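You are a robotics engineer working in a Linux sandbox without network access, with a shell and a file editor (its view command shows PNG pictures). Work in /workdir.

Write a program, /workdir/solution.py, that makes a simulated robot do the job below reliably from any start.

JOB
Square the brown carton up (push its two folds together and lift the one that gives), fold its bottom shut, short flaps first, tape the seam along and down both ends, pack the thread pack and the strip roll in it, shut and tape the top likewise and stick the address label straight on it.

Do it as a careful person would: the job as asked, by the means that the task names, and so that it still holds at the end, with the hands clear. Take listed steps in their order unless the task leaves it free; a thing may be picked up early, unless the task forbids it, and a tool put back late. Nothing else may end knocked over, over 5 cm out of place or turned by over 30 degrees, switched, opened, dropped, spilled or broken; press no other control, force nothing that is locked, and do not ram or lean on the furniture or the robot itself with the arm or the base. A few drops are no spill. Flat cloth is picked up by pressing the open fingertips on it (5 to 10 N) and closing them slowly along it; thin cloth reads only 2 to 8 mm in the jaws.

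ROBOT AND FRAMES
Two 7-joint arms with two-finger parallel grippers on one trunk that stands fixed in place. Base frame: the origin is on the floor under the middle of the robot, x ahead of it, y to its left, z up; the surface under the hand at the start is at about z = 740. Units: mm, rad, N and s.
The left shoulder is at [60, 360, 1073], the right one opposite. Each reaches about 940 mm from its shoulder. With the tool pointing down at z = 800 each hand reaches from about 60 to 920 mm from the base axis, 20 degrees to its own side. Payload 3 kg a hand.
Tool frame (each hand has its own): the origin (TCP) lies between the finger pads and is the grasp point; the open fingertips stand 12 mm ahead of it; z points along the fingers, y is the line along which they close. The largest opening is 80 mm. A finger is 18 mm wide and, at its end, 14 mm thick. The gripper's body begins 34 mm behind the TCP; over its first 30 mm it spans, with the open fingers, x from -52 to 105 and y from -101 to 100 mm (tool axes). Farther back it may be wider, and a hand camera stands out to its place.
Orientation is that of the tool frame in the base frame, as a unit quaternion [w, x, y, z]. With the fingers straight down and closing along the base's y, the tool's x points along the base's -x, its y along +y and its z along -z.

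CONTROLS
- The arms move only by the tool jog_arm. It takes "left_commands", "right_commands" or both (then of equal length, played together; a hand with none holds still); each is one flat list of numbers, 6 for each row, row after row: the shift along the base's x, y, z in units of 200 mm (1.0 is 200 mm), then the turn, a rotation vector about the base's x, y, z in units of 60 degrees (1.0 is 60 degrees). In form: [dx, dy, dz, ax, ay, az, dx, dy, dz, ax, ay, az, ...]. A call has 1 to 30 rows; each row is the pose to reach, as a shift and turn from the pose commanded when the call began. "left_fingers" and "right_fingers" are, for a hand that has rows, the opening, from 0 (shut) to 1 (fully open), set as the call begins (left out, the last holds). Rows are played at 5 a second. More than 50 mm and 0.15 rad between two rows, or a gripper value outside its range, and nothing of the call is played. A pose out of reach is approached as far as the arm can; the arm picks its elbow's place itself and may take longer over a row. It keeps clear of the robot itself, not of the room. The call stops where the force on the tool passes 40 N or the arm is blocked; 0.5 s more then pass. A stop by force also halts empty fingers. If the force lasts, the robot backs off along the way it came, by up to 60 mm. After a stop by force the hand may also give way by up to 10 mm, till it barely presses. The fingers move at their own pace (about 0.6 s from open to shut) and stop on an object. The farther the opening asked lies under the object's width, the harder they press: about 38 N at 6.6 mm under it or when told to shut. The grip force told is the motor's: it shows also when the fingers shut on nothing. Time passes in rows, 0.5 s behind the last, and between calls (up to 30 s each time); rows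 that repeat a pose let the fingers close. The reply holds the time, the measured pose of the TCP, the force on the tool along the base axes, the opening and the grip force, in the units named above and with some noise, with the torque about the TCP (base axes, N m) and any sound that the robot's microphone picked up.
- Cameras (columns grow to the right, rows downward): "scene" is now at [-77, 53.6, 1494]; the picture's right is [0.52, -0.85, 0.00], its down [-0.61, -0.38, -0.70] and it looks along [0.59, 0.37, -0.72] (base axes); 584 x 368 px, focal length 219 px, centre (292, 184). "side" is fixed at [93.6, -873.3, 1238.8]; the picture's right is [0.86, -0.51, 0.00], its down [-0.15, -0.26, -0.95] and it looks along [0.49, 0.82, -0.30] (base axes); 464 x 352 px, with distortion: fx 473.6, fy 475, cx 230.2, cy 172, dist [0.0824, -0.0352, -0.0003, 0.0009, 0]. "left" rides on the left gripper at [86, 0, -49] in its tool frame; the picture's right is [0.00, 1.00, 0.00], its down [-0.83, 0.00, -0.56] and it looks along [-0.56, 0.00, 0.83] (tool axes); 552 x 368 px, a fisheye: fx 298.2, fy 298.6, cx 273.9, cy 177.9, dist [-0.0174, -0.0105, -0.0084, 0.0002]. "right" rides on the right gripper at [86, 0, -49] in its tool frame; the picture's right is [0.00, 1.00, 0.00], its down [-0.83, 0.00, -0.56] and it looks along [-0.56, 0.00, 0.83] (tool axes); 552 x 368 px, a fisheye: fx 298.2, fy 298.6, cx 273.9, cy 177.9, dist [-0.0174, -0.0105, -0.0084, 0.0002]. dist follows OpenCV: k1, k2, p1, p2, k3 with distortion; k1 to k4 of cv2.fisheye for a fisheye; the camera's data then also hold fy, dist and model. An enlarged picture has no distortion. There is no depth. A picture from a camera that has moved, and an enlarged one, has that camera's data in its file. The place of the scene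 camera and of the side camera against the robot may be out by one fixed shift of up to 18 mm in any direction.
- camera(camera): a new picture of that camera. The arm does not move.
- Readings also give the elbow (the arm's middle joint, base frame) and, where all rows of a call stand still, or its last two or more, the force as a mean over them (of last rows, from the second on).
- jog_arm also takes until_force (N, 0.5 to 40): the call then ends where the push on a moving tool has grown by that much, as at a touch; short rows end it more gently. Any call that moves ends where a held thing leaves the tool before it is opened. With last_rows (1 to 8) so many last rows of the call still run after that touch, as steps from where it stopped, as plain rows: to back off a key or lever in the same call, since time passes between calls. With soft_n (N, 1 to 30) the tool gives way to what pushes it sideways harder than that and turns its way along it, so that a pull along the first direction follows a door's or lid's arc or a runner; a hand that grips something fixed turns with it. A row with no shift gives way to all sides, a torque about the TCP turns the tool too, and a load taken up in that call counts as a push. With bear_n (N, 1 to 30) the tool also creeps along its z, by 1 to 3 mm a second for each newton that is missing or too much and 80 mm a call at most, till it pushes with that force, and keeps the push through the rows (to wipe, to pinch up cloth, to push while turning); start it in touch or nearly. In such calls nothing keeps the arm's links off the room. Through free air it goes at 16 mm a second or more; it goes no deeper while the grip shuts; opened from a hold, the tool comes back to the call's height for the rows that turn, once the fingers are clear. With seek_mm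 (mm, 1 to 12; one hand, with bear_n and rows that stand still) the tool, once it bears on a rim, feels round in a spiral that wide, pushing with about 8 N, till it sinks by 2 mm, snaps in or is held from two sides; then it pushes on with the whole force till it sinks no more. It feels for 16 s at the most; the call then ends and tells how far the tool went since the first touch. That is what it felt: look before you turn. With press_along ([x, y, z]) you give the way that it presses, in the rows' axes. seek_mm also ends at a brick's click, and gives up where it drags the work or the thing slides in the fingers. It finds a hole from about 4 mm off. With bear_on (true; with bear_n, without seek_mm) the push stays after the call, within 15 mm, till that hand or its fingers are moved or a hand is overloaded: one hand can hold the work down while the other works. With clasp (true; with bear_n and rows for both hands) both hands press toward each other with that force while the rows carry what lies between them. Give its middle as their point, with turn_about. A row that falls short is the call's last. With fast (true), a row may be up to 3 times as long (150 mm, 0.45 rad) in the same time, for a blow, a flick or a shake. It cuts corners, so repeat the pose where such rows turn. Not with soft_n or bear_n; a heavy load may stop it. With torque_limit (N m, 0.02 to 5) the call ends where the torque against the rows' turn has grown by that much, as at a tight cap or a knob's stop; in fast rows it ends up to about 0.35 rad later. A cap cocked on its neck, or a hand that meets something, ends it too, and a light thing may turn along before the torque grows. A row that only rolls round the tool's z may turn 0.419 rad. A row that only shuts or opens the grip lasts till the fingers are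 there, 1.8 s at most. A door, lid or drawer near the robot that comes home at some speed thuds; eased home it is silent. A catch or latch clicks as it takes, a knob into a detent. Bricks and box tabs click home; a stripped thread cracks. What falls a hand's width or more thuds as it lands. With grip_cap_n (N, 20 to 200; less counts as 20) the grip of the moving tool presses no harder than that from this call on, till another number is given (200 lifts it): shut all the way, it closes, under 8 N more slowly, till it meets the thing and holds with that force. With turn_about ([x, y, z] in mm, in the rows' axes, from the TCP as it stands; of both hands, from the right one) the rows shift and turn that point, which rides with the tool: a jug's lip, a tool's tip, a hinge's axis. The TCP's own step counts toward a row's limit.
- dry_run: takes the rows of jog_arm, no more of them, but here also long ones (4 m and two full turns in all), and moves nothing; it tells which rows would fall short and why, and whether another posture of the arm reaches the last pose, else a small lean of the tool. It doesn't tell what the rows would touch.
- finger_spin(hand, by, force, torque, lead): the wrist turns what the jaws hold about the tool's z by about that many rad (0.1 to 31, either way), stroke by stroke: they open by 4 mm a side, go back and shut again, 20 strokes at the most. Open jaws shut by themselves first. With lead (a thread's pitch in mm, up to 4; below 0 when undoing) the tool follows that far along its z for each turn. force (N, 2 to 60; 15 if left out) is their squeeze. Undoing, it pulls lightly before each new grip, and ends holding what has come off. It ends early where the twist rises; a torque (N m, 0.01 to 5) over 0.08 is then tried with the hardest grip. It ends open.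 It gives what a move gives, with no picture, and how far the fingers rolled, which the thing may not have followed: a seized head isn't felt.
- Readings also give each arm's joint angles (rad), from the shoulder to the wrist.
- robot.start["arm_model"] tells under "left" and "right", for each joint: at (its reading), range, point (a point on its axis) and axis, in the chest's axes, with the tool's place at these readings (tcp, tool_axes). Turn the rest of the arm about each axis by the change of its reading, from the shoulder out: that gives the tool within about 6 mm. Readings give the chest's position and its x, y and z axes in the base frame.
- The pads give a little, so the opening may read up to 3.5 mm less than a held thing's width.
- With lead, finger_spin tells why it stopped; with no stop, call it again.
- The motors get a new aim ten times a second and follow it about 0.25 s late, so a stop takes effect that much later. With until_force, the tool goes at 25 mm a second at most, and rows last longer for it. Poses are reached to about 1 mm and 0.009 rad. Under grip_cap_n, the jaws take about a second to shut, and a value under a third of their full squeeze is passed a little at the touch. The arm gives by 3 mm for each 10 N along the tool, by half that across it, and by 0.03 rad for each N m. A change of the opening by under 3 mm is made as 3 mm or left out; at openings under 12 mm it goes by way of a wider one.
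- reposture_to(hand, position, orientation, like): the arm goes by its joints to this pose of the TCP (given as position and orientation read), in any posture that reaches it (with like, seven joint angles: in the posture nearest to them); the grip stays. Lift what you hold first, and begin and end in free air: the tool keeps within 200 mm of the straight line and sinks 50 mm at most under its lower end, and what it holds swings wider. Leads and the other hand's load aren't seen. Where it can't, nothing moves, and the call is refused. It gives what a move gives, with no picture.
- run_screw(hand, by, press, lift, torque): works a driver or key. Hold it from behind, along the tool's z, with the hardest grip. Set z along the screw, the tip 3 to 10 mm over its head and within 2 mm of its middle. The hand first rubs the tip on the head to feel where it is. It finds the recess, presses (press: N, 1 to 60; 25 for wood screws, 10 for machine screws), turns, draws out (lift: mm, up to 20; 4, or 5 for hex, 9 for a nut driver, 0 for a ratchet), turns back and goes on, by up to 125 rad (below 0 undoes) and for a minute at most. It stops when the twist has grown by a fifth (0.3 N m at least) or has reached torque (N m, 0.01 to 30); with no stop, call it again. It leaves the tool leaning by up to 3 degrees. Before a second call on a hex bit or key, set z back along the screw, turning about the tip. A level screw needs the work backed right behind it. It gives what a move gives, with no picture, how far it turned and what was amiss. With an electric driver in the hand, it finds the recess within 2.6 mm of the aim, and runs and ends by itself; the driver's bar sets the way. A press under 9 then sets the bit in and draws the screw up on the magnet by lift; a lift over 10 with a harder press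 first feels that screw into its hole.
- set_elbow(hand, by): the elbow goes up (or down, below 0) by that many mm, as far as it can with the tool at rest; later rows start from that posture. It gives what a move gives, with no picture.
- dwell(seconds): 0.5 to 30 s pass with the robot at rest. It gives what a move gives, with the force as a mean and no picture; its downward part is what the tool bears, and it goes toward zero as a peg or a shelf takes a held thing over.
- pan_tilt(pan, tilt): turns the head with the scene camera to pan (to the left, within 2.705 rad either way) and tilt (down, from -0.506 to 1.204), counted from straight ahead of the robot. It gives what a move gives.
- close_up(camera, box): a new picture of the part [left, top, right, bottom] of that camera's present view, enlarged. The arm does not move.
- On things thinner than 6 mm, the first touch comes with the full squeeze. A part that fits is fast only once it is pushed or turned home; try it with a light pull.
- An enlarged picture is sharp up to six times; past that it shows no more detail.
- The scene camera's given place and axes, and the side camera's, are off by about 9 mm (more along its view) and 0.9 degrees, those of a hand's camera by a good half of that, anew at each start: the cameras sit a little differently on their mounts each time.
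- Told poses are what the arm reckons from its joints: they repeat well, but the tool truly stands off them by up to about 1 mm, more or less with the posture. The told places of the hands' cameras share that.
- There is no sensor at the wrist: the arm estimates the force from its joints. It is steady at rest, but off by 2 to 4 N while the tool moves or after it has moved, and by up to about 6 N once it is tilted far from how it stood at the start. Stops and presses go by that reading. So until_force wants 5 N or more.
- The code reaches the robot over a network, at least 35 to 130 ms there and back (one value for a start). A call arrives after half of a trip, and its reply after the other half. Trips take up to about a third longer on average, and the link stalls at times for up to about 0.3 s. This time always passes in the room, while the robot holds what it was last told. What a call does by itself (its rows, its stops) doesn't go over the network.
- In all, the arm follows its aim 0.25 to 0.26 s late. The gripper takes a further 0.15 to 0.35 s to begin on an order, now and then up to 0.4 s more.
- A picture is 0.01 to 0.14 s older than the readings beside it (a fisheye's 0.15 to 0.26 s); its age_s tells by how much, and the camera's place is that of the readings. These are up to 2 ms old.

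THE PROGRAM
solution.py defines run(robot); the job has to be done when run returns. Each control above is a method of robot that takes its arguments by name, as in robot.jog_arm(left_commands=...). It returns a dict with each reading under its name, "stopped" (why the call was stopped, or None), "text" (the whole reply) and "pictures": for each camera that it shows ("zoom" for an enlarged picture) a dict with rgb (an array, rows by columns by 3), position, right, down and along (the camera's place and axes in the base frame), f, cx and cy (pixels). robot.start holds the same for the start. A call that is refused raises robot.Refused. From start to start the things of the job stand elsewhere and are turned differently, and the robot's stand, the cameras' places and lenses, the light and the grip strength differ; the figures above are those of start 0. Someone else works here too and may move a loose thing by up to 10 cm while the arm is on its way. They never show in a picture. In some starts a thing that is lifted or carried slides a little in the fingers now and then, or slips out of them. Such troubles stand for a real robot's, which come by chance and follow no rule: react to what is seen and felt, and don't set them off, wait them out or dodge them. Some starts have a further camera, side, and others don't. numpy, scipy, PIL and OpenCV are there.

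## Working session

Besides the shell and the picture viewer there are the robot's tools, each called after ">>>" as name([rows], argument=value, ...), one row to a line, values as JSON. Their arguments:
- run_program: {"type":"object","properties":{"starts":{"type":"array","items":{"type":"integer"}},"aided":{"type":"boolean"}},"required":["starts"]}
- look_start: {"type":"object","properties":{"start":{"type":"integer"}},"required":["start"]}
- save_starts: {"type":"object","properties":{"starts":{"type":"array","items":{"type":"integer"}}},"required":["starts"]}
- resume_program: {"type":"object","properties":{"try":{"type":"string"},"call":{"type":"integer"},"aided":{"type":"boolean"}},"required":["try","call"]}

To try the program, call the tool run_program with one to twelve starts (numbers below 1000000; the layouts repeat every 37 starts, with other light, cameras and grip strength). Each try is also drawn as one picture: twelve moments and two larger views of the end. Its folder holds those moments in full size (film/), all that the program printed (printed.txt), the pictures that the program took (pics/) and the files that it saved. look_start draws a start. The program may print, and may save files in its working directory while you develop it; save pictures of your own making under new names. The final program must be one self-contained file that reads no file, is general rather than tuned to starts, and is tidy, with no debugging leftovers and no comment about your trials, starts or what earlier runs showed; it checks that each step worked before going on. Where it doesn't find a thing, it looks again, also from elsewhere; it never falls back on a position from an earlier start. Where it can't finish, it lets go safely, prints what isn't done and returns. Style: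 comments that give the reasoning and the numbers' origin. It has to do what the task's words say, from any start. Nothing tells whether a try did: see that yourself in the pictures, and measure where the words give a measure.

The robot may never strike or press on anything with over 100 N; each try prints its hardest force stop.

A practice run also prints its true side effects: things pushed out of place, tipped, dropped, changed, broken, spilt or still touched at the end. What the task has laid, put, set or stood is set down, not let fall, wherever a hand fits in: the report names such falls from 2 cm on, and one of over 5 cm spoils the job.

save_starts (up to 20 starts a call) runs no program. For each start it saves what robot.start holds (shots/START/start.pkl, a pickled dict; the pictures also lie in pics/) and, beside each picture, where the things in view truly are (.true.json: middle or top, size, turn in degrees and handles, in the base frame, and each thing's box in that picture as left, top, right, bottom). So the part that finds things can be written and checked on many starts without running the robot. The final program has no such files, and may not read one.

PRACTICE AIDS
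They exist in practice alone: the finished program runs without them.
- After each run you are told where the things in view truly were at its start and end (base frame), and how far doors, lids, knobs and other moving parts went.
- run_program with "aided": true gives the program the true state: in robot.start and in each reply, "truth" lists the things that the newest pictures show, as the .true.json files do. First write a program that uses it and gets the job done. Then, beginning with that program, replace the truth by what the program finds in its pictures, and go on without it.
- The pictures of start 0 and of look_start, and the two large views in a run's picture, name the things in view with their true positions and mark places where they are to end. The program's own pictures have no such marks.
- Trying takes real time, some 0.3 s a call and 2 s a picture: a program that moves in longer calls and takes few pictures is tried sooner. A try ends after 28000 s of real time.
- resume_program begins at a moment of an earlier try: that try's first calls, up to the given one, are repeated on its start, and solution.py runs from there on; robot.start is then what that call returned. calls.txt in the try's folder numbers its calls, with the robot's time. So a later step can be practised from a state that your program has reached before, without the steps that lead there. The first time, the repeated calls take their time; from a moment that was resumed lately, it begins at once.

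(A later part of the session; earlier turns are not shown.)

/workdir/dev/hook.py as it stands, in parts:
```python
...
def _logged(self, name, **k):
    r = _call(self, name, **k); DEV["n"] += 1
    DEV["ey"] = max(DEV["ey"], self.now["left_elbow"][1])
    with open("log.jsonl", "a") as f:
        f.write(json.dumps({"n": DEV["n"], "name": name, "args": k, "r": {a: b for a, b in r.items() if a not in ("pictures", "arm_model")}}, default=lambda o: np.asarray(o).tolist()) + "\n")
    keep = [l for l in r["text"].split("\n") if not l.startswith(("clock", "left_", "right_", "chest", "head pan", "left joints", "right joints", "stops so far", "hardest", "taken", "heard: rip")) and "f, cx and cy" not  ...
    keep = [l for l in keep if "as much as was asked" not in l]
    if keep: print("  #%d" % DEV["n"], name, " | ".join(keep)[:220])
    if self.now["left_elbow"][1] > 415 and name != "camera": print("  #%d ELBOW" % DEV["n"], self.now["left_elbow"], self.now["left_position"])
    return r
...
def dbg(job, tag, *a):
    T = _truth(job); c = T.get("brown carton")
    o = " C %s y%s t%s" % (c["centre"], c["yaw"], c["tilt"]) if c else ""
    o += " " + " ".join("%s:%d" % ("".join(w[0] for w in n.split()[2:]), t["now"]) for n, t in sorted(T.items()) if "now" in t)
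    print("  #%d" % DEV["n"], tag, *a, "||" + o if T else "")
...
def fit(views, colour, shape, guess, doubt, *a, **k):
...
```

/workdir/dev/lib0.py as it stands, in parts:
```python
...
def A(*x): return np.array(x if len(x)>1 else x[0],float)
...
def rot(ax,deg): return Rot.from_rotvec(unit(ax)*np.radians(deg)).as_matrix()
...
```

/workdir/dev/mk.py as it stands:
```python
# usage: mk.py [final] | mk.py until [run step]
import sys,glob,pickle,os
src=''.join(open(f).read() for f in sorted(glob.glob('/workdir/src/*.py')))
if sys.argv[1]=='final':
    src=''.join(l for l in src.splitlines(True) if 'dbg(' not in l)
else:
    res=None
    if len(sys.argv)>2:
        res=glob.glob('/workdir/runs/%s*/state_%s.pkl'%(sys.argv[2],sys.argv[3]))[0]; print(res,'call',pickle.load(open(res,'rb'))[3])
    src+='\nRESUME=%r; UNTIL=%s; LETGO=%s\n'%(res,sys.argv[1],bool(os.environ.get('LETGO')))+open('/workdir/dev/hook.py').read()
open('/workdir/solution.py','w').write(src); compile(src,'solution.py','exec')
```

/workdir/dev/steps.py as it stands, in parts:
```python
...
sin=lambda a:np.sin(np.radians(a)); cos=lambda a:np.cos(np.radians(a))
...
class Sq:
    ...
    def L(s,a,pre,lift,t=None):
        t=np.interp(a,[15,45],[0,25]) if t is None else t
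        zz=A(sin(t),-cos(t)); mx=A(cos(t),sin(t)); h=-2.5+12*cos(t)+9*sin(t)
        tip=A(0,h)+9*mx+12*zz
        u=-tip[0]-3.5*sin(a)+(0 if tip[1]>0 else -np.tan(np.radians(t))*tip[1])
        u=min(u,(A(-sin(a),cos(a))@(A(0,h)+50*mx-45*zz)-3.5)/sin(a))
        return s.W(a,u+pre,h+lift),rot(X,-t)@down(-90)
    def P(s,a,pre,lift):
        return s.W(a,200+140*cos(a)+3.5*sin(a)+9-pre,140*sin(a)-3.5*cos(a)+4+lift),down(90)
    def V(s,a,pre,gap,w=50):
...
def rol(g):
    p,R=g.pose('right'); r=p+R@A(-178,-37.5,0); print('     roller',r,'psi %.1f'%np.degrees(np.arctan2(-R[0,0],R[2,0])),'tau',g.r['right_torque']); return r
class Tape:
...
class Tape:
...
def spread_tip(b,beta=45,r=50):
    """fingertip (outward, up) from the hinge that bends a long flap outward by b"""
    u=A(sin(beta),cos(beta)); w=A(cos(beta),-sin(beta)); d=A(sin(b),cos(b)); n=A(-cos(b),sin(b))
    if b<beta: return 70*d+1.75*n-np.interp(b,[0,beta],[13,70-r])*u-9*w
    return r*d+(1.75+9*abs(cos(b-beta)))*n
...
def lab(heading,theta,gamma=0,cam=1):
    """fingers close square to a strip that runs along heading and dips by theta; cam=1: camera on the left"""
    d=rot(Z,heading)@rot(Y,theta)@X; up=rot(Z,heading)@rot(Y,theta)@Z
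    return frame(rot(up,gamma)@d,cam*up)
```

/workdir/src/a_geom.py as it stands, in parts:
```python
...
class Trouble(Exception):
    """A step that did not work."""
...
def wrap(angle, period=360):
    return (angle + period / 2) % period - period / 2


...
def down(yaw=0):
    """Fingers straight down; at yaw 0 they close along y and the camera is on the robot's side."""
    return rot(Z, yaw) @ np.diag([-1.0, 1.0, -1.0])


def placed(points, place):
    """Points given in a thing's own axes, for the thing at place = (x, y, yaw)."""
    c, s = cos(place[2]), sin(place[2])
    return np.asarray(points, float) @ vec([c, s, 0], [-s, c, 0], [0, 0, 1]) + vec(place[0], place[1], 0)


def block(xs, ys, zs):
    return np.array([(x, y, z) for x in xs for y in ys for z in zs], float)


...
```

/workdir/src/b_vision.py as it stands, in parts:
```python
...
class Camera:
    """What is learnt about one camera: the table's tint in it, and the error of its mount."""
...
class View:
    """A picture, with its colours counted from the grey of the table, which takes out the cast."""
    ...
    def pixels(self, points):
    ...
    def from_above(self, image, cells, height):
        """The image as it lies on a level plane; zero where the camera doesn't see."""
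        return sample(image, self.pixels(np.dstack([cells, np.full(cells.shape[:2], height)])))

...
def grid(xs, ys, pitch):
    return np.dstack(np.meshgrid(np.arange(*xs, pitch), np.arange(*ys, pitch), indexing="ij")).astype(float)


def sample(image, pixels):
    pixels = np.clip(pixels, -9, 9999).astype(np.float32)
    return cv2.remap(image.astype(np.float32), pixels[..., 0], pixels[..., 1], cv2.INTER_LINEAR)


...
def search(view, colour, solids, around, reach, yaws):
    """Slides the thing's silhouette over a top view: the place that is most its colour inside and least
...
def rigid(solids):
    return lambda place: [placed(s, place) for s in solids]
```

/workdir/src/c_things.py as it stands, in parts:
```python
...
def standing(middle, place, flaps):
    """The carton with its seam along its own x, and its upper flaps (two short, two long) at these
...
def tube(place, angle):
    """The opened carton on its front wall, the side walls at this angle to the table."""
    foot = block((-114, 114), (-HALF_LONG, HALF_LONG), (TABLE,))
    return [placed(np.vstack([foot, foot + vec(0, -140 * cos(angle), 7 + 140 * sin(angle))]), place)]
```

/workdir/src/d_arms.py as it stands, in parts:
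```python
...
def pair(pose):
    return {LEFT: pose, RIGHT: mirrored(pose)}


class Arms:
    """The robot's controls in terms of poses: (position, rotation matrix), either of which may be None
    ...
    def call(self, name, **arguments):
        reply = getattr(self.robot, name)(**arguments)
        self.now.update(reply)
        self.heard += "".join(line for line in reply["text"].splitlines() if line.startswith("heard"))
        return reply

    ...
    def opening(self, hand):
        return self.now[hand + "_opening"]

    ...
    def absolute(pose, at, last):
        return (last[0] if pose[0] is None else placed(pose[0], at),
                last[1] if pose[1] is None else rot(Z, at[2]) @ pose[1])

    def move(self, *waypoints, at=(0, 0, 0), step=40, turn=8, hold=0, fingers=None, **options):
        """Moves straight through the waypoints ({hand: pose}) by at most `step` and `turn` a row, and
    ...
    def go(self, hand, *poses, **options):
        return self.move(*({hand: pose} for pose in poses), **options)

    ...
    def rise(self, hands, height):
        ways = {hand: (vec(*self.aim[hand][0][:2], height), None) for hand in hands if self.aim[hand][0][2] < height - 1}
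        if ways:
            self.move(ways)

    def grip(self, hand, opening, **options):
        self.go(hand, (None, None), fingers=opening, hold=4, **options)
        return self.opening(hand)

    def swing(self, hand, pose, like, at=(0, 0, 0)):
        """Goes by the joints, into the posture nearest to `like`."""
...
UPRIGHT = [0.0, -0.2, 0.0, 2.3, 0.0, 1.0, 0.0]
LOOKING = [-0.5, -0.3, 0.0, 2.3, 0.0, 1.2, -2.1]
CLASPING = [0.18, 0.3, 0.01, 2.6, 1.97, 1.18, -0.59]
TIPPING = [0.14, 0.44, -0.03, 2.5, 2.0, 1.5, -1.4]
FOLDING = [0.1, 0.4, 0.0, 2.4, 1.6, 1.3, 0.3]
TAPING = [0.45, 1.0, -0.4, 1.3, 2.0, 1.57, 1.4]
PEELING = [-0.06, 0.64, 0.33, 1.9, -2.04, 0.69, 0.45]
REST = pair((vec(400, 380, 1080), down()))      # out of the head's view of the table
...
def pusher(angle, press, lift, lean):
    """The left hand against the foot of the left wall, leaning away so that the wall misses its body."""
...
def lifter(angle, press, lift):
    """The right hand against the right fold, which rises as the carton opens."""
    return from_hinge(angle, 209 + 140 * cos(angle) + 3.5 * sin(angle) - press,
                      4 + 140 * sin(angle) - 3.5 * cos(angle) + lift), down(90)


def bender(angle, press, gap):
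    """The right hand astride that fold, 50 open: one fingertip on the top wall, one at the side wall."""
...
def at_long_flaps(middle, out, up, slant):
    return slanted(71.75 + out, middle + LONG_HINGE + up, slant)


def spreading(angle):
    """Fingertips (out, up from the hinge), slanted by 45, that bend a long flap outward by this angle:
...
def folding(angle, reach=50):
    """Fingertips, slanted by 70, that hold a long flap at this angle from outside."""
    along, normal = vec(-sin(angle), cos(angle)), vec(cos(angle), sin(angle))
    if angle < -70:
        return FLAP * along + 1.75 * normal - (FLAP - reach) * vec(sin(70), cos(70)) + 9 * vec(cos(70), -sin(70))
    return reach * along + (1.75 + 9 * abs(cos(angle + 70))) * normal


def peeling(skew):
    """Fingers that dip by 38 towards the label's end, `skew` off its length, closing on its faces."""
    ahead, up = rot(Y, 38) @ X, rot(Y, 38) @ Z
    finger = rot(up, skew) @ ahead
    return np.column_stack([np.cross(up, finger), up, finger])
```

```bash
cd /workdir/src; cat > e_plan.py <<'E'

# ---------------------------------------------------------------- room on the table

PITCH = 4
CELLS = grid((200, 1000), (-520, 700), PITCH)


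def footprint(solids, places):
    mask = np.zeros(CELLS.shape[:2], np.uint8)
    for place in places:
        for solid in solids:
            corners = np.rint((placed(solid, place)[:, :2] - CELLS[0, 0]) / PITCH).astype(np.int32)
            cv2.fillConvexPoly(mask, cv2.convexHull(corners[:, ::-1].copy()), 1)
    return mask > 0


def distance(mask):
    return PITCH * cv2.distanceTransform(np.uint8(~mask), cv2.DIST_L2, 5).clip(0, 1000)


def along(route):
    return [a + (b - a) * k for a, b in zip(route, route[1:]) for k in np.linspace(0, 1, 12)]


def drag_route(start, goal, obstacles):
    """Slide first, round a corner that keeps the flat carton clear of the obstacles, then turn."""
    room, unturned = distance(obstacles), vec(*goal[:2], start[2])

    def merit(corner):
        gaps = [min(room[footprint(FLAT.solids, [p])].min(), 30) for p in along([start, corner, unturned])]
        return np.mean(gaps) + 3 * min(gaps) - (np.linalg.norm(corner - start) + np.linalg.norm(unturned - corner)) / 100

    corners = [start + (unturned - start) * (a, b, 0) for a, b in ((0.5, 0.5), (0.6, 0.1), (1, 0), (0.1, 0.6), (0, 1))]
    return [start, max(corners, key=merit), unturned, goal]


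def hand_solids(opening):
    """Seen from above at yaw 0: the open fingers, and the body with its camera."""
    return ([block((-9, 9), (side * opening / 2, side * (opening / 2 + 15)), (0,)) for side in (1, -1)],
            [block((-31, 31), (-101, 101), (0,)), block((-105, 52), (-20, 20), (0,))])

E
cat > f_job.py <<'E'

# ---------------------------------------------------------------- the job

BOTH = (LEFT, RIGHT)
GOODS = (PACK, ROLL)
WIDTH = {PACK: 37, ROLL: 52.4, GUN: 22}     # as the jaws read them
# The goods are held by their top 14 mm: the hand's body doesn't fit into the carton.
GRIP_HEIGHT = {PACK: 788, ROLL: 788, GUN: 770}


class Job:
    def __init__(self, robot):
        self.arms = Arms(robot)
        self.cameras = {name: Camera() for name in ("scene", *BOTH)}
        self.where = {}         # thing: where it was last seen
        self.held = {}          # hand: thing
        self.bench = None       # the work place
        self.carton = None      # the opened carton's place
        self.wall = None
        self.gun_home = None

    def steps(self):
        return [("draw the flat carton to the work place", self.lay_out),
                ("square the carton up", self.square_up),
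                ("stand it bottom up", self.stand_up),
                ("fold the bottom's short flaps", self.fold_bottom_ends),
                ("fold the bottom's long flaps", self.fold_bottom_sides),
                ("tape the bottom", lambda: self.seal(ON_FLAPS)),
                ("turn the carton upright", self.turn_over),
                ("spread the top's long flaps", self.spread),
                ("pack the thread pack", lambda: self.pack(PACK)),
                ("pack the strip roll", lambda: self.pack(ROLL)),
                ("fold the top shut", self.fold_top),
                ("tape the top", lambda: self.seal(ON_BOTTOM)),
                ("stick the label on", self.label)]

    # ------------------------------------------------------------ finding things

    def view(self, name):
        picture = self.arms.call("camera", camera=name)["pictures"][name]
        return View(picture, self.cameras[name], self.arms.opening(name) if name in BOTH else None)

    def rest(self, hands=BOTH):
        self.arms.rise(hands, 1080)
        for hand in hands:
            self.arms.swing(hand, REST[hand], UPRIGHT)

    def survey(self, things, again=False):
        """Rough places from the head, whose mount may put them 60 mm out; asked again, from the hands too."""
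        self.arms.call("pan_tilt", pan=0.1 * again, tilt=0.85)
        self.rest()
        views = [self.view("scene")]
        if again:
            self.arms.move(pair((vec(560, 280, 1180), None)))
            views += [self.view(hand) for hand in BOTH]
        for thing in things:
            middle, reach = ((660, 190), (340, 340)) if thing.hand == LEFT else ((660, -280), (340, 230))
            place, mark = max((search(v, thing.colour, thing.solids, vec(*middle), vec(*reach), thing.yaws)
                               for v in views), key=lambda found: found[1])
            if mark > 0.3:
                self.where[thing] = place
            dbg(self, "survey", thing.name, place, mark)

    def spot(self, thing, reach=130, raised=0):
        """The thing's place in a new picture of its hand, near where it was last seen, or None."""
        view, place = self.view(thing.hand), self.where[thing]
        solids = [s + raised * Z for s in thing.solids]
        for span in (reach, 20) if reach else ():
            place, mark = search(view, thing.colour, solids, place, span, thing.yaws)
            if mark < 0.25:
                return None
        place, share = fit([view], thing.colour, rigid(solids), place, (20, 20, 10), (10, 6, 4, 4))
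        if share < 0.45:
            return None
        if thing is FLAT:
            # The slots between the upper layer's flaps, 30 left of the middle, tell which way round it lies.
            slots = [block(np.r_[-105:-55:5, 60:110:5], (y - 6, y - 3, y, y + 3, y + 6), (750,)) for y in (30, -30)]
            light = [sample(view.light, view.pixels(placed(s, place))[None]).reshape(-1, 5) for s in slots]
            depth = [np.mean(rows.max(1) - rows.min(1)) for rows in light]
            place[2] = wrap(place[2] + 180 * (depth[1] > depth[0]) + 45) - 45
        self.where[thing] = place
        return place

    def find(self, thing):
        """Looks at the thing from above till it is seen in the middle of the hand's picture."""
        for attempt in range(6):
            if thing not in self.where:
                self.survey([thing], again=attempt > 1)
                continue
            guess = self.where[thing]
            self.arms.rise([thing.hand], thing.look_height)
            self.arms.go(thing.hand, (vec(guess[0] - thing.back, guess[1], thing.look_height), down()), fingers=80)
            place = self.spot(thing)
            if place is None:
                del self.where[thing]
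            elif np.linalg.norm((place - guess)[:2]) < 35:
                return place
        raise Trouble(f"the {thing.name} isn't to be seen")

    def overview(self):
        """Which cells of the table's left half are bare, and which lie off its front edge."""
        self.arms.rise([LEFT], 1150)
        self.arms.go(LEFT, (vec(380, 250, 1230), down()), fingers=80)
        view = self.view(LEFT)
        red, blue, light, seen = view.from_above(
            np.dstack([view.red, view.blue, view.light, view.usable]), CELLS, TABLE).transpose(2, 0, 1)
        seen = seen > 0.99
        # Shadows on the table are down to -0.45 in light and -0.12 in blue; the wall is -0.28 in blue.
        bare = seen & (np.abs(red) < 0.12) & (np.abs(blue) < 0.19) & (light > -0.65) & (light < 0.33)
        return cv2.medianBlur(np.uint8(bare), 3) > 0, seen & (light < -0.7)

    def calibrate(self):
        """Each hand sees the flat carton from three sides; only the true mounts make all six views agree."""
        flat, views = self.where[FLAT], []
        for hand, side in SIDES:
            for yaw in (0, -90 * side, -180 * side):
                self.arms.go(hand, (rot(Z, yaw) @ vec(-FLAT.back, 0, FLAT.look_height), down(yaw)), at=flat, fingers=80)
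                views.append(self.view(hand))
            self.rest([hand])

        def shape(numbers):
            self.cameras[LEFT].mount, self.cameras[RIGHT].mount = numbers[3:9], numbers[9:]
            return rigid(FLAT.solids)(numbers[:3])

        numbers, share = fit(views, brown, shape, (*flat, *np.zeros(12)), (10, 10, 3, *(4, 4, 4, 0.5, 0.5, 0.5) * 2))
        if share < 0.6:
            shape(np.zeros(15))
            return False
        self.where[FLAT] = numbers[:3]
        return True

    def measure(self, top, shape, guess, doubt):
        """Both hands look at the carton from either side, and its place is fitted along with the further
        numbers of shape(place, numbers), which are returned."""
        poses = pair((vec(0, 114, top + 230), down(-90)))
        self.arms.rise(BOTH, top + 130)
        for hand, side in SIDES:
            self.arms.swing(hand, poses[hand], LOOKING, at=(*self.carton[:2], 0))
        for attempt in range(2):
            self.arms.move(poses, at=(*self.carton[:2], 25 * attempt), fingers=80)
            views, place = [self.view(hand) for hand in BOTH], self.carton
            if attempt:     # it isn't where it was left
                place, _ = search(views[0], brown, shape((0, 0, 0), guess), place, 120, place[2] + np.arange(-30, 31, 5))
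            numbers, share = fit(views, brown, lambda n: shape(n[:3], n[3:]), (*place, *guess), (15, 15, 8, *doubt))
            if share > 0.6:
                self.carton = numbers[:3]
                return numbers[3:]
        raise Trouble("the carton doesn't look as it should")

    def measure_flaps(self, middle, short, long, hidden=False):
        """The angles of the two short and the two long flaps on top, which should be about as given."""
        return self.measure(middle + LONG_HINGE + FLAP, lambda place, flaps: standing(middle, place, flaps),
                            (short, short, long, long), (1, 1, 15, 15) if hidden else (15,) * 4)

    # ------------------------------------------------------------ picking and placing

    def grip_on(self, thing, place):
        """The pose in which to grip it: of the possible turns, one with room for fingers and hand."""
        if thing is GUN:
            return vec(*place[:2], GRIP_HEIGHT[GUN]), down(place[2])
        low = footprint(FEEDER, [self.where[LABEL]]) if LABEL in self.where else footprint([], [])
        for other in GOODS:
            if other is not thing and other in self.where:
                low |= footprint(other.solids, [self.where[other]])
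        high = CELLS[..., 1] > self.wall
        if self.carton is not None:
            high |= footprint([block((-108, 108), (-135, 135), (0,))], [self.carton])
        fingers, body = hand_solids(WIDTH[thing] + 26)
        low, high = distance(low), distance(high)
        # The pack is gripped 15 off its middle, so that it reaches under the far short flap.
        spots = [placed(vec(-15 * (thing is PACK), 0, GRIP_HEIGHT[thing]), (*place[:2], yaw)).tolist() + [yaw]
                 for yaw in (place[2] + np.arange(-360, 361, 180) if thing is PACK else range(-180, 91, 15))
                 if -185 < yaw < 95]
        x, y, z, yaw = max(spots, key=lambda s: min(low[footprint(fingers, [(*s[:2], s[3])])].min(), 12)
                           + min(high[footprint(body, [(*s[:2], s[3])])].min(), 20) - abs(s[3] + 15) / 40)
        return vec(x, y, z), down(yaw)

    def take(self, thing):
        """Picks it up and holds it 25 over the table. It may be moved while the hand is on its way, so
        the hand looks again just over it, and the jaws must read the right width."""
        arms, hand = self.arms, thing.hand
        for _ in range(6):
            place = self.find(thing)
            position, turn = self.grip_on(thing, place)
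            arms.go(hand, (position + 130 * Z, turn), (position + 55 * Z, turn), fingers=WIDTH[thing] + 26)
            seen = self.spot(thing, reach=0)
            if seen is None or np.linalg.norm((seen - place)[:2]) > 4:
                continue
            if arms.go(hand, (position, turn), step=8, until_force=10):
                continue
            # The goods are light and soft; the gun needs all the grip there is.
            if abs(arms.grip(hand, 0, grip_cap_n=200 if thing is GUN else 20) - WIDTH[thing]) < 3:
                self.held[hand] = thing
                if self.carry(hand, (position + 25 * Z, turn), step=8):
                    return place, position, turn
            arms.grip(hand, 80)
        raise Trouble(f"the {thing.name} can't be picked up")

    def carry(self, hand, *poses, **options):
        """Moves with the held thing. False if it has slipped out."""
        thing = self.held[hand]
        try:
            self.arms.go(hand, *poses, **options)
        except Trouble:
            if self.arms.grip(hand, 0) > WIDTH[thing] - 6:
                raise
        if self.arms.opening(hand) > WIDTH[thing] - 6:
            return True
        del self.held[hand]
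        self.where[thing] = vec(*self.arms.pose(hand)[0][:2], self.where[thing][2])
        return False

    def set_down(self, hand):
        """Lowers the held thing onto the table and lets go."""
        arms, thing = self.arms, self.held[hand]
        below = vec(*arms.aim[hand][0][:2], GRIP_HEIGHT[thing])
        if self.carry(hand, (below + 15 * Z, None), step=25):
            arms.go(hand, (below - 2 * Z, None), step=4, until_force=6)
            del self.held[hand]
        arms.grip(hand, WIDTH[thing] + 26)
        arms.go(hand, (below + 60 * Z, None), step=20)

    def clear(self, zones):
        """Sets goods that lie in the first of the zones aside, out of all the zones if there is room."""
        moved = False
        for thing in GOODS:
            for _ in range(3):
                if not (footprint(thing.solids, [self.where[thing]]) & zones[0]).any():
                    break
                bare, _ = self.overview()
                target = self.free_place(thing, bare, zones)
                if target is None:
                    break
                place, position, turn = self.take(thing)
                # The pack may be turned either way round; the roll needn't be turned at all.
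                spin = wrap(target[2] - place[2], 180) if thing is PACK else 0
                if thing is PACK and not -185 < np.degrees(np.arctan2(-turn[1, 0], -turn[0, 0])) + spin < 95:
                    spin -= 180 * np.sign(spin)
                end = placed(position - vec(*place[:2], 0), (*target[:2], spin))
                if self.carry(LEFT, (position + 92 * Z, turn), (end + 92 * Z, rot(Z, spin) @ turn), step=25):
                    self.set_down(LEFT)
                    self.where[thing] = target
                self.find(thing)
                moved = True
        return moved

    def free_place(self, thing, bare, zones):
        """The nearest bare place out of the zones, with room for the fingers around it."""
        here = self.where[thing]
        taken = ~(bare | (distance(footprint(thing.solids, [here])) < 30)) | footprint(FEEDER, [self.where[LABEL]])
        for other in GOODS:
            if other is not thing:
                taken |= footprint(other.solids, [self.where[other]])
        for count in range(len(zones), 0, -1):
            options = []
            for yaw in (0, -45, 45, -90):
                own = footprint(thing.solids, [(*CELLS[20, 20], yaw)])[:41, :41]
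                gripped = own | footprint(hand_solids(WIDTH[thing] + 26)[0], [(*CELLS[20, 20], yaw)])[:41, :41]
                blocked = (cv2.dilate(np.uint8(distance(taken) < 12), np.uint8(gripped))
                           | cv2.dilate(np.uint8(distance(np.any(zones[:count], axis=0)) < 8), np.uint8(own))) > 0
                blocked |= (CELLS[..., 1] > self.wall - 125) | (CELLS[..., 1] < self.bench[1]) | (CELLS[..., 0] > 820)
                cost = np.linalg.norm(CELLS - here[:2], axis=2) + abs(yaw) / 3 + 1e6 * blocked
                if not blocked.all():
                    options.append((cost.min(), (*CELLS[np.unravel_index(cost.argmin(), cost.shape)], yaw)))
            if options:
                return vec(*min(options)[1])
        return None

    # ------------------------------------------------------------ the flat carton

    def lay_out(self):
        """Draws the flat carton to where both hands get all round it, moving goods that are in the way."""
        arms = self.arms
        self.survey((FLAT, PACK, ROLL, GUN, LABEL))
        self.view(RIGHT)        # from rest it sees mostly table, which gives its tint
        bare, off = self.overview()
        strip = (np.abs(CELLS[0, :, 1] - 100) < 150), CELLS[:, 0, 0] < 400
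        edge = CELLS[strip[1], 0, 0][off[strip[1]][:, strip[0]].mean(1) > 0.6].max(initial=0)
        self.wall = CELLS[0, :, 1][bare[np.abs(CELLS[:, 0, 0] - 600) < 200].mean(0) > 0.3].max(initial=500)
        # As near as the right arm can tape the near end, and as the table's edge allows: taping the far
        # end needs 250 behind the carton's middle, and there stands the leaflet.
        self.bench = vec(max(435, edge + 130), 60, 0)
        dbg(self, "edge", edge, "wall", self.wall)
        goal = self.bench + (0, 70, 0)      # squaring leaves the carton 70 to the right
        # Where the left hand works low down, and where the carton's flaps would be in the way of picking.
        work = footprint([block((-300, 125), (-300, 335), (0,)), block((-300, 45), (0, 400), (0,)),
                          block((-300, 175), (-300, 180), (0,))], [self.bench])
        gun = self.find(GUN)
        self.rest([RIGHT])
        obstacles = footprint(GUN_BODY, [gun]) | footprint(FEEDER, [self.find(LABEL)])
        for thing in GOODS:
            self.find(thing)
        for _ in range(14):
            flat = self.find(FLAT)
            if np.linalg.norm((flat - goal)[:2]) < 10 and abs(flat[2]) < 3:
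                self.clear([work])
                self.rest([LEFT])
                if self.calibrate():
                    return
                continue
            route = drag_route(flat, goal, obstacles)
            if self.clear([distance(footprint(FLAT.solids, along(route))) < 12, work]):
                flat = route[0] = self.find(FLAT)
            # The wrists turn along with it, so at most by 40 degrees a stroke.
            self.drag(route[:3] + [vec(*goal[:2], flat[2] - np.clip(flat[2], -40, 40))])
        raise Trouble("the flat carton doesn't follow the fingers")

    def drag(self, route):
        """Both hands press 3 mm into the flat carton, some 10 N each, and draw it along the route."""
        arms, twist = self.arms, route[0][2] + (route[-1][2] - route[0][2]) / 2

        def pressing(place, height):
            poses = pair((vec(0, 85, height), down(-90)))
            return {hand: arms.absolute(pose, (*place[:2], place[2] - twist), None) for hand, pose in poses.items()}

        arms.move(pressing(route[0], 1000), pressing(route[0], 780), fingers=50)
        arms.move(pressing(route[0], 759), step=7)
        turning = [route[-2] + (route[-1] - route[-2]) * k for k in (0.25, 0.5, 0.75, 1)]
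        arms.move(*(pressing(place, 759) for place in route[1:-1] + turning), step=20, turn=4)
        arms.shift(BOTH, 30 * Z, step=15)
        arms.rise(BOTH, 1000)
        arms.go(RIGHT, REST[RIGHT])
        self.where[FLAT] = route[-1]

    def square_up(self):
        """Pushes the folds together, lifts the right one, and bends the carton past square so that it stays."""
        arms, flat = self.arms, self.where[FLAT]

        def pushing(angle, press, lift, lean, right):
            return {LEFT: pusher(angle, press, lift, lean), RIGHT: right}

        def beside(out, height):
            return pair((vec(0, out, height), down(-90)))

        arms.move(beside(200, 1000), beside(200, 800), at=flat, fingers=50)
        arms.move(beside(200, 760), at=flat, step=15)
        # Fingertips just over the table; 168.5 squeezes the 340 between the folds with about 25 N.
        arms.move(beside(200, 752.5), beside(168.5, 752.5), at=flat, step=4, hold=2)
        dbg(self, "squeeze", arms.force(LEFT), arms.force(RIGHT))
        arms.shift([RIGHT], 15 * Z, step=3, hold=1)
        rising = []
        for angle in (10, 12, 14, 16, 19, 22, *range(26, 91, 4)):
            press, lift = np.interp(angle, (8, 14, 22, 45, 90), (9, 6.5, 3.5, 2, 1.5)), np.interp(angle, (8, 16), (0, 4))
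            rising.append(pushing(angle, press, lift, np.interp(angle, (15, 45), (0, 25)), lifter(angle, press, lift)))
        arms.move(*rising, at=flat, hold=1)
        # It now rests at about 35 degrees, where the right hand can change over to sit astride the fold.
        arms.move(*(pushing(a, press, 3, 25, lifter(a, press, 3))
                    for a, press in ((80, 1), (70, 0.7), (60, 0.3), (50, 0), (45, -1.3), (35, -4))), at=flat)
        arms.shift([RIGHT], vec(0, -10, 70))
        position, turn = bender(35, -32, 0)
        arms.go(RIGHT, (position + 55 * Z, turn), at=flat)
        arms.move(pushing(35, -2, 1.5, 25, (position, turn)), at=flat, step=10)
        arms.move(pushing(35, 2.5, 1.5, 25, bender(35, 2.5, 0)), at=flat, step=6)

        def press(angle):
            return np.interp(angle, (22, 45, 90, 100), (3, 2, 1.5, 0))

        def astride(angle):
            return bender(angle, press(angle), np.interp(angle, (35, 42, 75, 90, 105, 125), (0, 2, 1, -6, -5, -1)))

        arms.move(*(pushing(a, press(a), 1.5, 25, astride(a)) for a in (*range(40, 86, 5), 89, 93)), at=flat, step=14, hold=1)
        arms.shift([LEFT], 12 * Y, step=3)
        arms.shift([LEFT], vec(0, 18, 5))
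        arms.shift([LEFT], vec(0, 30, 200))
        self.carton = vec(*placed(-70 * Y, flat)[:2], flat[2])
        furthest = 130      # held there for 30 s, the creases come back to square
        for _ in range(3):
            arms.go(RIGHT, *(astride(a) for a in np.arange(95, furthest + 1, 5)), at=flat, step=13, hold=1)
            arms.call("dwell", seconds=30)
            arms.go(RIGHT, *(bender(a, press(a), np.interp(a, (95, 125), (2, -1))) for a in np.arange(furthest - 5, 94, -5)),
                    at=flat, step=13, hold=1)
            arms.shift([RIGHT], vec(0, -30, 50), step=15)
            angle, = self.measure(887, lambda place, n: tube(place, n[0]), [90], [10])
            if angle > 85:
                return
            # Not yet square: the right hand alone presses on the top wall and draws it over again.
            flat, furthest = vec(*placed(70 * Y, self.carton)[:2], self.carton[2]), 135
            arms.go(LEFT, REST[LEFT])
            position, turn = bender(90, -5, 0)
            position = position + vec(0, 140 * -cos(angle), 140 * (sin(angle) - 1))
            arms.go(RIGHT, (position + 100 * Z, turn), (position + 20 * Z, turn), at=flat, fingers=50)
            arms.go(RIGHT, (position - 5 * Z, turn), at=flat, step=4, hold=1)
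        raise Trouble("the carton doesn't stay square")

    # ------------------------------------------------------------ turning the carton

    def tip(self, half, heights, contact, pitch, opening, like=None):
        """Clasps the carton between the fingertips of both hands, lifts it, tips it away by 90 degrees
        and sets it down at the work place. `heights` are its middle's before, on the way and after;
        `contact` is the fingers' place (x, z) from that middle, and `pitch` their turn at the start."""
        arms, start, end = self.arms, self.carton, self.bench

        def clasp(share, height, squeeze):
            place = start + (end - start) * share
            tipped = rot(Z, place[2]) @ rot(Y, 90 * share)
            turn = rot(Y, pitch) @ rot(X, -80) @ down(90)
            poses = pair((vec(contact[0], half - squeeze, contact[1]) - turn @ vec(9, 0, 12), turn))
            return {hand: (vec(*place[:2], height) + tipped @ p, tipped @ r) for hand, (p, r) in poses.items()}

        before, lifted, after = heights
        if like:
            for hand, pose in clasp(0, before + 200, -60).items():
                arms.swing(hand, pose, like)
        arms.move(clasp(0, before + 110, -35), fingers=opening)
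        arms.move(clasp(0, before, -20), step=25)
        arms.move(clasp(0, before, 8), step=4, hold=2)
        dbg(self, "clasp", arms.force(LEFT), arms.force(RIGHT))
        if arms.force(LEFT)[1] - arms.force(RIGHT)[1] < 12:
            raise Trouble("the carton isn't between the hands")
        arms.move(clasp(0, before + 10, 8), *(clasp(k, lifted, 8) for k in np.linspace(0, 1, 7)), clasp(1, after + 10, 8),
                  step=12, turn=5)
        arms.move(clasp(1, after, 8), step=4, hold=1)
        arms.move(clasp(1, after, -8), step=4)
        arms.move(clasp(1, after, -35), clasp(1, after + 110, -45), step=30)
        self.carton = end.copy()

    def stand_up(self):
        self.tip(HALF_LONG, (TABLE + HALF_WIDE, 893, ON_FLAPS + 2), (0, 25), -45, 70, CLASPING)
        self.carton[2] = 90     # the seam now runs across
        if np.abs(self.measure_flaps(ON_FLAPS, 0, 0)).max() > 20:
            raise Trouble("the carton doesn't stand on its flaps")

    def turn_over(self):
        self.tip(HALF_WIDE, (ON_FLAPS, 905, TABLE + HALF_LONG), (0, 0), -90, 50, TIPPING)
        self.tip(HALF_WIDE, (TABLE + HALF_LONG, 905, ON_BOTTOM), (-26, 15), -90, 50)
        if np.abs(self.measure_flaps(ON_BOTTOM, 0, 0)).max() > 25:
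            raise Trouble("the carton doesn't stand upright")

    # ------------------------------------------------------------ folding

    def fold_bottom_ends(self):
        """The inner finger of each open hand pushes a short flap in and down past shut, so that it stays."""
        arms = self.arms

        def astride(out, up):
            return pair((vec(0, out + 40, ON_FLAPS + 60.5 + up), down()))

        for _ in range(2):
            across = self.carton - (0, 0, 90)
            arms.move(astride(140, 200), astride(130, 40), at=across, fingers=80, step=30)
            arms.move(*(astride(*p) for p in ((95, 38), (82, 33), (82, -26))), at=across, step=5)
            arms.move(*(astride(*p) for p in ((84, -30), (86, -33), (89, -35), (92, -36), (95, -36))), at=across, step=2, hold=10)
            arms.move(astride(82, -15), astride(82, 30), at=across, step=10)
            arms.move(astride(82, 100), at=across)
            if self.measure_flaps(ON_FLAPS, 90, 0)[:2].min() > 65:
                return
        raise Trouble("the short flaps spring back")

    def fold_bottom_sides(self):
        """Turns the carton by one long flap till the seam points ahead, then folds both long flaps."""
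        arms, start = self.arms, self.carton - (0, 0, 90)
        arms.go(LEFT, REST[LEFT])
        pinch = (vec(71.75, 0, ON_FLAPS + 99.5), down(90))
        arms.go(RIGHT, (pinch[0] + 75 * Z, pinch[1]), at=start, fingers=30)
        arms.go(RIGHT, pinch, at=start, step=15)
        if not 1.5 < arms.grip(RIGHT, 0) < 6:
            raise Trouble("the long flap isn't between the fingers")
        end = self.bench - (0, 0, 90)
        arms.go(RIGHT, *(arms.absolute(pinch, start + (end - start) * k, None) for k in np.arange(1, 10) / 9), hold=1)
        arms.grip(RIGHT, 30)
        arms.shift([RIGHT], 60 * Z, step=20)
        self.carton = self.bench.copy()
        self.measure_flaps(ON_FLAPS, 90, 0, hidden=True)
        for hand, pose in at_long_flaps(ON_FLAPS, 128, 160, 70).items():
            arms.swing(hand, pose, FOLDING, at=self.carton)
        arms.move(at_long_flaps(ON_FLAPS, 38, 60, 70), at=self.carton, fingers=40)
        arms.move(*(at_long_flaps(ON_FLAPS, *folding(a, np.interp(a, (30, 80), (58, 42))), 70)
                    for a in (0, 20, 40, 55, 70, 80, 88)),
                  at_long_flaps(ON_FLAPS, -42, 8, 70), at=self.carton, step=4, hold=15)
        self.leave_flaps(ON_FLAPS)

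    def leave_flaps(self, middle):
        """The long flaps spring back about half way; from there one hand can shut both."""
        self.arms.move(*(at_long_flaps(middle, *p, 70) for p in ((-27, 45), (28, 70), (110, 130))), at=self.carton, step=15)
        if self.measure_flaps(middle, 90, 45, hidden=True)[2:].min() < 28:
            raise Trouble("the long flaps spring back")

    def spread(self):
        """Bends the top's long flaps outward, to make room for the body of the hand that packs."""
        arms = self.arms
        over = spreading(0) + (-4, 0)
        for hand, pose in at_long_flaps(ON_BOTTOM, 100, 200, 45).items():
            arms.swing(hand, pose, FOLDING, at=self.carton)
        arms.move(at_long_flaps(ON_BOTTOM, *(over + (0, 60)), 45), at_long_flaps(ON_BOTTOM, *(over + (0, 25)), 45),
                  at=self.carton, fingers=40)
        arms.move(*(at_long_flaps(ON_BOTTOM, *p, 45) for p in (over, *map(spreading, (0, 10, 20, 30, 45, 60, 75, 90, 100)))),
                  at=self.carton, step=5, hold=10)
        arms.move(*(at_long_flaps(ON_BOTTOM, *p, 45) for p in (*map(spreading, (90, 75, 60, 45)), (120, 120))),
                  at=self.carton, step=12)
        if self.measure_flaps(ON_BOTTOM, 0, -50)[2:].max() > -35:
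            raise Trouble("the long flaps don't stay spread")

    def pack(self, thing):
        """The pack goes in at the far end and the roll at the near end, each with the hand's camera towards
        the other end, where there is room for it. The hand's body stops at the rim, 8 over the floor."""
        arms = self.arms
        (x, y), yaw, inward = ((25, 10), 0, 0) if thing is PACK else ((-44, -10), -180, 12)
        self.rest()
        for _ in range(4):
            _, position, turn = self.take(thing)
            low = GRIP_HEIGHT[thing] + 17
            over = placed(vec(x + inward, y, low + 170), self.carton)
            # Turning in two halves keeps the wrist within its range.
            halfway = down((np.degrees(np.arctan2(-turn[1, 0], -turn[0, 0]) - np.pi / 2) % 360 - 270 + yaw + self.carton[2]) / 2)
            if not (self.carry(LEFT, (vec(*position[:2], over[2]), turn), ((vec(*position[:2], over[2]) + over) / 2, halfway),
                               (over, down(yaw + self.carton[2])), step=25)
                    and self.carry(LEFT, (vec(x + inward, y, low + 48), None), at=self.carton, step=15)):
                continue
            self.carry(LEFT, (vec(x, y, low + 44), None), (vec(x, y, low), None), at=self.carton, step=4, hold=1)
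            dbg(self, "in", arms.force(LEFT))
            self.held.pop(LEFT, None)
            arms.grip(LEFT, WIDTH[thing] + 10)
            arms.go(LEFT, *((vec(x + dx, y, low + dz), None) for dx, dz in ((0, 44), (inward, 50), (inward, 190))),
                    at=self.carton, step=15)
            self.where[thing] = vec(*placed(vec(x + 15 * (thing is PACK), y, 0), self.carton)[:2], self.carton[2])
            arms.grip(LEFT, 80)
            place = self.spot(thing, reach=40, raised=7.5)
            if place is None:
                raise Trouble(f"the {thing.name} doesn't lie on the carton's floor")
            del self.where[thing]
            self.measure_flaps(ON_BOTTOM, 0, -55)
            return
        raise Trouble(f"the {thing.name} keeps slipping out")

    def fold_top(self):
        """The goods keep the short flaps from being bent past shut, so one hand holds them down while the
        other brings the first long flap over them."""
        arms, rim = self.arms, ON_BOTTOM + LONG_HINGE

        def astride(out, up):
            return {LEFT: (vec(out + 40, 0, rim + 10.5 + up), down(-90)), RIGHT: (vec(-out - 40, 0, rim + 10.5 + up), down(90))}

        def fold(hand):
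            arms.swing(hand, at_long_flaps(ON_BOTTOM, 130, 150, 70)[hand], FOLDING, at=self.carton)
            arms.go(hand, *(at_long_flaps(ON_BOTTOM, *p, 70)[hand] for p in ((110, 60), (100, -8), folding(-80) - (0, 8))),
                    at=self.carton, fingers=50, step=15)
            arms.go(hand, *(at_long_flaps(ON_BOTTOM, *folding(a), 70)[hand]
                            for a in (-80, -70, -55, -40, -20, 0, 20, 40, 55, 70, 80)), at=self.carton, step=6, hold=1)

        shut = at_long_flaps(ON_BOTTOM, *(folding(90, 42) - (0, 6)), 70)
        arms.move({LEFT: (vec(170, 114, rim + 200), None), RIGHT: (vec(-170, -114, rim + 200), None)},
                  astride(130, 130), astride(130, 40), at=self.carton, fingers=80)
        arms.move(*(astride(*p) for p in ((95, 38), (82, 33), (82, -13))), at=self.carton, step=5, hold=10)
        arms.move(astride(82, 30), astride(100, 90), at=self.carton, step=12)
        arms.go(RIGHT, (vec(-100, -250, rim + 190), None), at=self.carton)
        arms.go(LEFT, (vec(0, 40, rim + 110), None), (vec(0, 40, rim + 50), None), at=self.carton)
        arms.go(LEFT, (vec(0, 40, rim + 8), None), at=self.carton, step=5, hold=1)
        fold(RIGHT)
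        arms.go(LEFT, (vec(0, 40, rim + 60), None), (vec(0, 220, rim + 200), None), at=self.carton, step=20)
        arms.go(RIGHT, shut[RIGHT], at=self.carton, step=3, hold=1)
        fold(LEFT)
        arms.move(shut, at=self.carton, step=3, hold=25)
        self.leave_flaps(ON_BOTTOM)

    # ------------------------------------------------------------ taping

    def hold_shut(self, top, x):
        """The left hand, open across the seam, presses both long flaps down with about 15 N."""
        self.arms.go(LEFT, (vec(x, 0, top + 100), down()), (vec(x, 0, top + 65), None), at=self.carton, fingers=70)
        self.arms.go(LEFT, (vec(x, 0, top + 5), None), at=self.carton, step=5, hold=1)
        dbg(self, "hold", self.arms.force(LEFT))

    def stand_off(self, top):
        self.arms.shift([LEFT], 27 * Z, step=6)
        self.arms.rise([LEFT], top + 100)
        self.arms.go(LEFT, (vec(40, 230, top + 130), None), at=self.carton)

    def seal(self, middle):
        arms, top = self.arms, middle + LONG_HINGE + 1.75
        self.rest([RIGHT])
        self.hold_shut(top, -67)
        place, position, turn = self.take(GUN)
        self.gun_home = self.gun_home or (position, turn)
        self.carry(RIGHT, (position + 300 * Z, turn), (vec(480, -300, 1070), down()), step=25)
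        arms.swing(RIGHT, gun_pose(vec(100, -250, 980), -25), TAPING, at=self.carton)
        self.tape(top)
        self.stand_off(top)
        self.return_gun()
        if self.measure_flaps(middle, 90, 85, hidden=True)[2:].min() < 78:
            raise Trouble("the tape doesn't hold the flaps")

    def tape(self, top):
        """Runs the gun's roller up the far end, along the seam towards the robot and down the near end.
        Each point is (x, height over the top, lean of the gun[, side that is pressed, force])."""
        arms = self.arms
        shift, length = 4.0, ROLLER[0]       # learnt by touch: the ends' offset along x, the roller's reach
        far, on_top, near, end = X, Z, -X, HALF_LONG + 8.5      # the roller is soft: 8.5 from the wall

        def roll(*points, step=5):
            """Gives how far (x, z) the roller stays from the last point: 0 if it presses as asked."""
            arms.go(RIGHT, *(gun_pose(vec(x + shift, 0, top + up), lean, length, *push) for x, up, lean, *push in points),
                    at=self.carton, step=step, turn=3, hold=1)
            position, turn = arms.pose(RIGHT)
            roller = position - turn @ vec(length, ROLLER[1], 0) - placed(vec(points[-1][0] + shift, 0, top + points[-1][1]), self.carton)
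            dbg(self, "roll", points[-1][:3], roller, "shift %.1f L %.1f" % (shift, length), arms.force(RIGHT), arms.now["right_torque"][1], arms.opening(RIGHT), arms.heard.count("rip"))
            return (rot(Z, -self.carton[2]) @ roller)[[0, 2]]

        def lean_on(point):
            nonlocal shift
            for _ in range(7):
                miss = roll(point, step=3)[0]
                shift += miss
                if abs(miss) < 1:
                    return
            raise Trouble("the roller doesn't find the carton's end")

        arms.go(RIGHT, gun_pose(vec(end + 25, 0, top + 60), -33), at=self.carton)
        arms.go(RIGHT, gun_pose(vec(end + 19, 0, top - 52), -35), at=self.carton, step=10)
        arms.heard = ""
        lean_on((end, -52, -35, 6 * far))
        shift += 0.5 * roll((end, -28, -35, 6 * far))[0]
        roll((end, -3, -35, 6 * far))
        roll((end + 2, 10, -33), (end - 2, 19, -26), (97, 18, -15), step=3)     # round the edge without a push
        roll((96, 12, -15, 7 * on_top), (80, 12, -15, 7 * on_top), step=3)
        self.stand_off(top)
        for x, lean, force in ((55, 5, 10), (10, 12, 10), (-40, 12, 10), (-70, 25, 9), (-90, 42, 6)):
            miss = roll((x, 12, lean, force * on_top), step=6)[1]
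            if lean < 20:
                length += 0.6 * miss
                shift -= 0.6 * miss * sin(35)
        if "rip" not in arms.heard:
            raise Trouble("no tape comes off the roll")
        # Pressing on the near end would slide the carton away, so the left hand holds it again.
        arms.go(LEFT, (vec(78, 200, top + 100), None), at=self.carton)
        self.hold_shut(top, 78)
        roll((-101, 12, 45, 6 * on_top), step=3)
        roll((-116, 12, 52), (-124, 4, 60), (-122, -5, 62), step=3)
        shift -= 2
        lean_on((-end, -6, 62, 6 * near))
        shift += 0.5 * roll((-end, -26, 56, 6 * near))[0]
        shift += 0.5 * roll((-end, -52, 49, 5.5 * near))[0]
        for lean in (46, 42, 38, 34, 30):       # tilting brings the blade onto the tape
            roll((-end, -52, lean, 3 * near))
            if "snap" in arms.heard:
                break
        else:
            raise Trouble("the tape doesn't tear off")
        roll((-end - 25, -52, lean))

    def return_gun(self):
        arms, (position, turn) = self.arms, self.gun_home
        arms.shift([RIGHT], max(0, 1100 - arms.aim[RIGHT][0][2]) * Z)
        arms.go(RIGHT, gun_pose(vec(0, -60, 990), 12), gun_pose(vec(100, -250, 980), -25), at=self.bench)
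        arms.swing(RIGHT, (vec(480, -300, 1070), down()), UPRIGHT)
        if self.carry(RIGHT, (position + 300 * Z, turn), step=25):
            self.set_down(RIGHT)
        self.where[GUN] = vec(*position[:2], np.degrees(np.arctan2(-turn[1, 0], -turn[0, 0])))
        self.rest([RIGHT])

    # ------------------------------------------------------------ the label

    def label(self):
        """The left hand peels the label off by its free end and brings it over the carton; the right hand
        sticks its far end down and then dabs along it. It goes lengthwise beside the seam, as on the leaflet."""
        arms, top = self.arms, ON_BOTTOM + LONG_HINGE + 1.75
        self.rest()
        place = self.find(LABEL)
        skew = np.clip(22 - place[2], 20, 45)       # keeps the arm's posture, and its elbow off the wall
        turn, end = peeling(skew), vec(-48, 0, 815)     # 9 in from the label's free end
        arms.swing(LEFT, (end + (-70, 0, 170), turn), PEELING, at=place)
        arms.go(LEFT, (end + (-70, 0, 110), turn), (end + (-50, 0, 3), turn), at=place, fingers=36, step=20)
        arms.go(LEFT, (end + 3 * Z, turn), (end + 22 * Z, turn), at=place, step=6, hold=1)
        dbg(self, "label grip", arms.grip(LEFT, 0, grip_cap_n=200))
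        arms.go(LEFT, *((end + (-back, 0, up), turn) for back, up in ((10, 40), (25, 70), (40, 110), (60, 200))), at=place, step=10)
        self.view(LEFT)
        far = vec(57, 30, top)
        arms.go(LEFT, (far + (-75, 100, 150), turn), (far + (-75, 0, 110), turn), at=self.carton, hold=2)
        arms.go(LEFT, *((far + (x, 0, z), turn) for x, z in ((-76, 85), (-87, 68), (-96, 48), (-103, 27))), at=self.carton, step=5, hold=1)
        self.view(LEFT)
        arms.go(RIGHT, (far + (40, -180, 130), down(90)), (far + (-15, 0, 60), down(180)), (far + (-15, 0, 25), None),
                at=self.carton, fingers=0)
        arms.go(RIGHT, (far + (-15, 0, 8), None), at=self.carton, step=3, hold=2)
        arms.go(LEFT, (far + (-102, 0, 29), None), at=self.carton, fingers=14, hold=3)
        arms.go(LEFT, (far + (-115, 0, 32), None), (far + (-140, 0, 40), None), at=self.carton, step=3)
        arms.go(LEFT, (far + (-140, 40, 110), None), (far + (-100, 180, 170), None), at=self.carton)
        for x, y in ((-40, 0), (-70, 0), (-100, 0), (-100, 22), (-57, 22), (-14, 22), (-14, -22), (-57, -22), (-100, -22)):
            arms.shift([RIGHT], 20 * Z, step=10)
            arms.go(RIGHT, (far + (x, y, 28), None), (far + (x, y, 17), None), at=self.carton, step=15)
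            arms.go(RIGHT, (far + (x, y, 8), None), at=self.carton, step=3, hold=2)
        arms.shift([RIGHT], 20 * Z, step=10)
        arms.go(RIGHT, (far + (0, -140, 150), down(90)), at=self.carton)
        self.measure_flaps(ON_BOTTOM, 90, 88, hidden=True)
        self.rest()

    def let_go(self):
        pass

E
cat >> d_arms.py <<'E'

ROLLER = (178.0, 37.5)      # the gun's roller from the grip: along the handle, and across it


def gun_pose(roller, lean, length=ROLLER[0], force=np.zeros(3)):
    """The right hand's pose that puts the gun's roller there, the handle leaning towards the robot by
    `lean`. Arm and grip give by 0.3 mm/N and 0.04 rad/N m, so the pose lies deeper by what `force` takes."""
    handle = vec(sin(lean), 0, -cos(lean))
    turn = np.column_stack([-handle, np.cross(-Y, handle), Y])
    lever = -turn @ vec(length, ROLLER[1], 0)
    return (roller - lever - 0.3 * force,
            Rotation.from_rotvec(-0.04 * np.cross(lever, force) / 1000).as_matrix() @ turn)

E
cd /workdir; python3 dev/mk.py 1; python3 - <<'E'
import sys; sys.path.insert(0,'/workdir/dev'); sys.path.insert(0,'/workdir')
import steps as o, solution as n, numpy as np
s=o.Sq(None,(0,0,0))
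def cmp(a,b): print(np.abs(a[0]-b[0]).max().round(3),np.abs(a[1]-b[1]).max().round(3),end=' | ')
for a in (10,35,90):
    cmp(s.L(a,2,3),n.pusher(a,2,3,np.interp(a,[15,45],[0,25]))); cmp(s.P(a,2,3),n.lifter(a,2,3))
for a in (35,90,110,130): cmp(s.V(a,2,3),n.bender(a,2,3))
cmp(o.Tape(None,0,0,0).pose(112,-52,-38,-90,6),n.gun_pose(n.vec(112,0,-52),-38,178,6*n.X))
cmp((0*o.X,o.lab(0,38,20)),(0*o.X,n.peeling(20)))
for h in('left','right'): cmp(o.side(o.A(0,0,833.75),o.spread_tip(20),45)[h],n.at_long_flaps(787.75,*n.spreading(20),45)[h])
E
```

```text
0.0 0.0 | 0.0 0.0 | 0.0 0.0 | 0.0 0.0 | 0.0 0.0 | 0.0 0.0 | 0.0 0.0 | 0.0 0.0 | 0.0 0.0 | 0.0 0.0 | 0.0 0.0 | 0.0 0.0 | 0.0 0.0 | 0.0 0.0 | 
```

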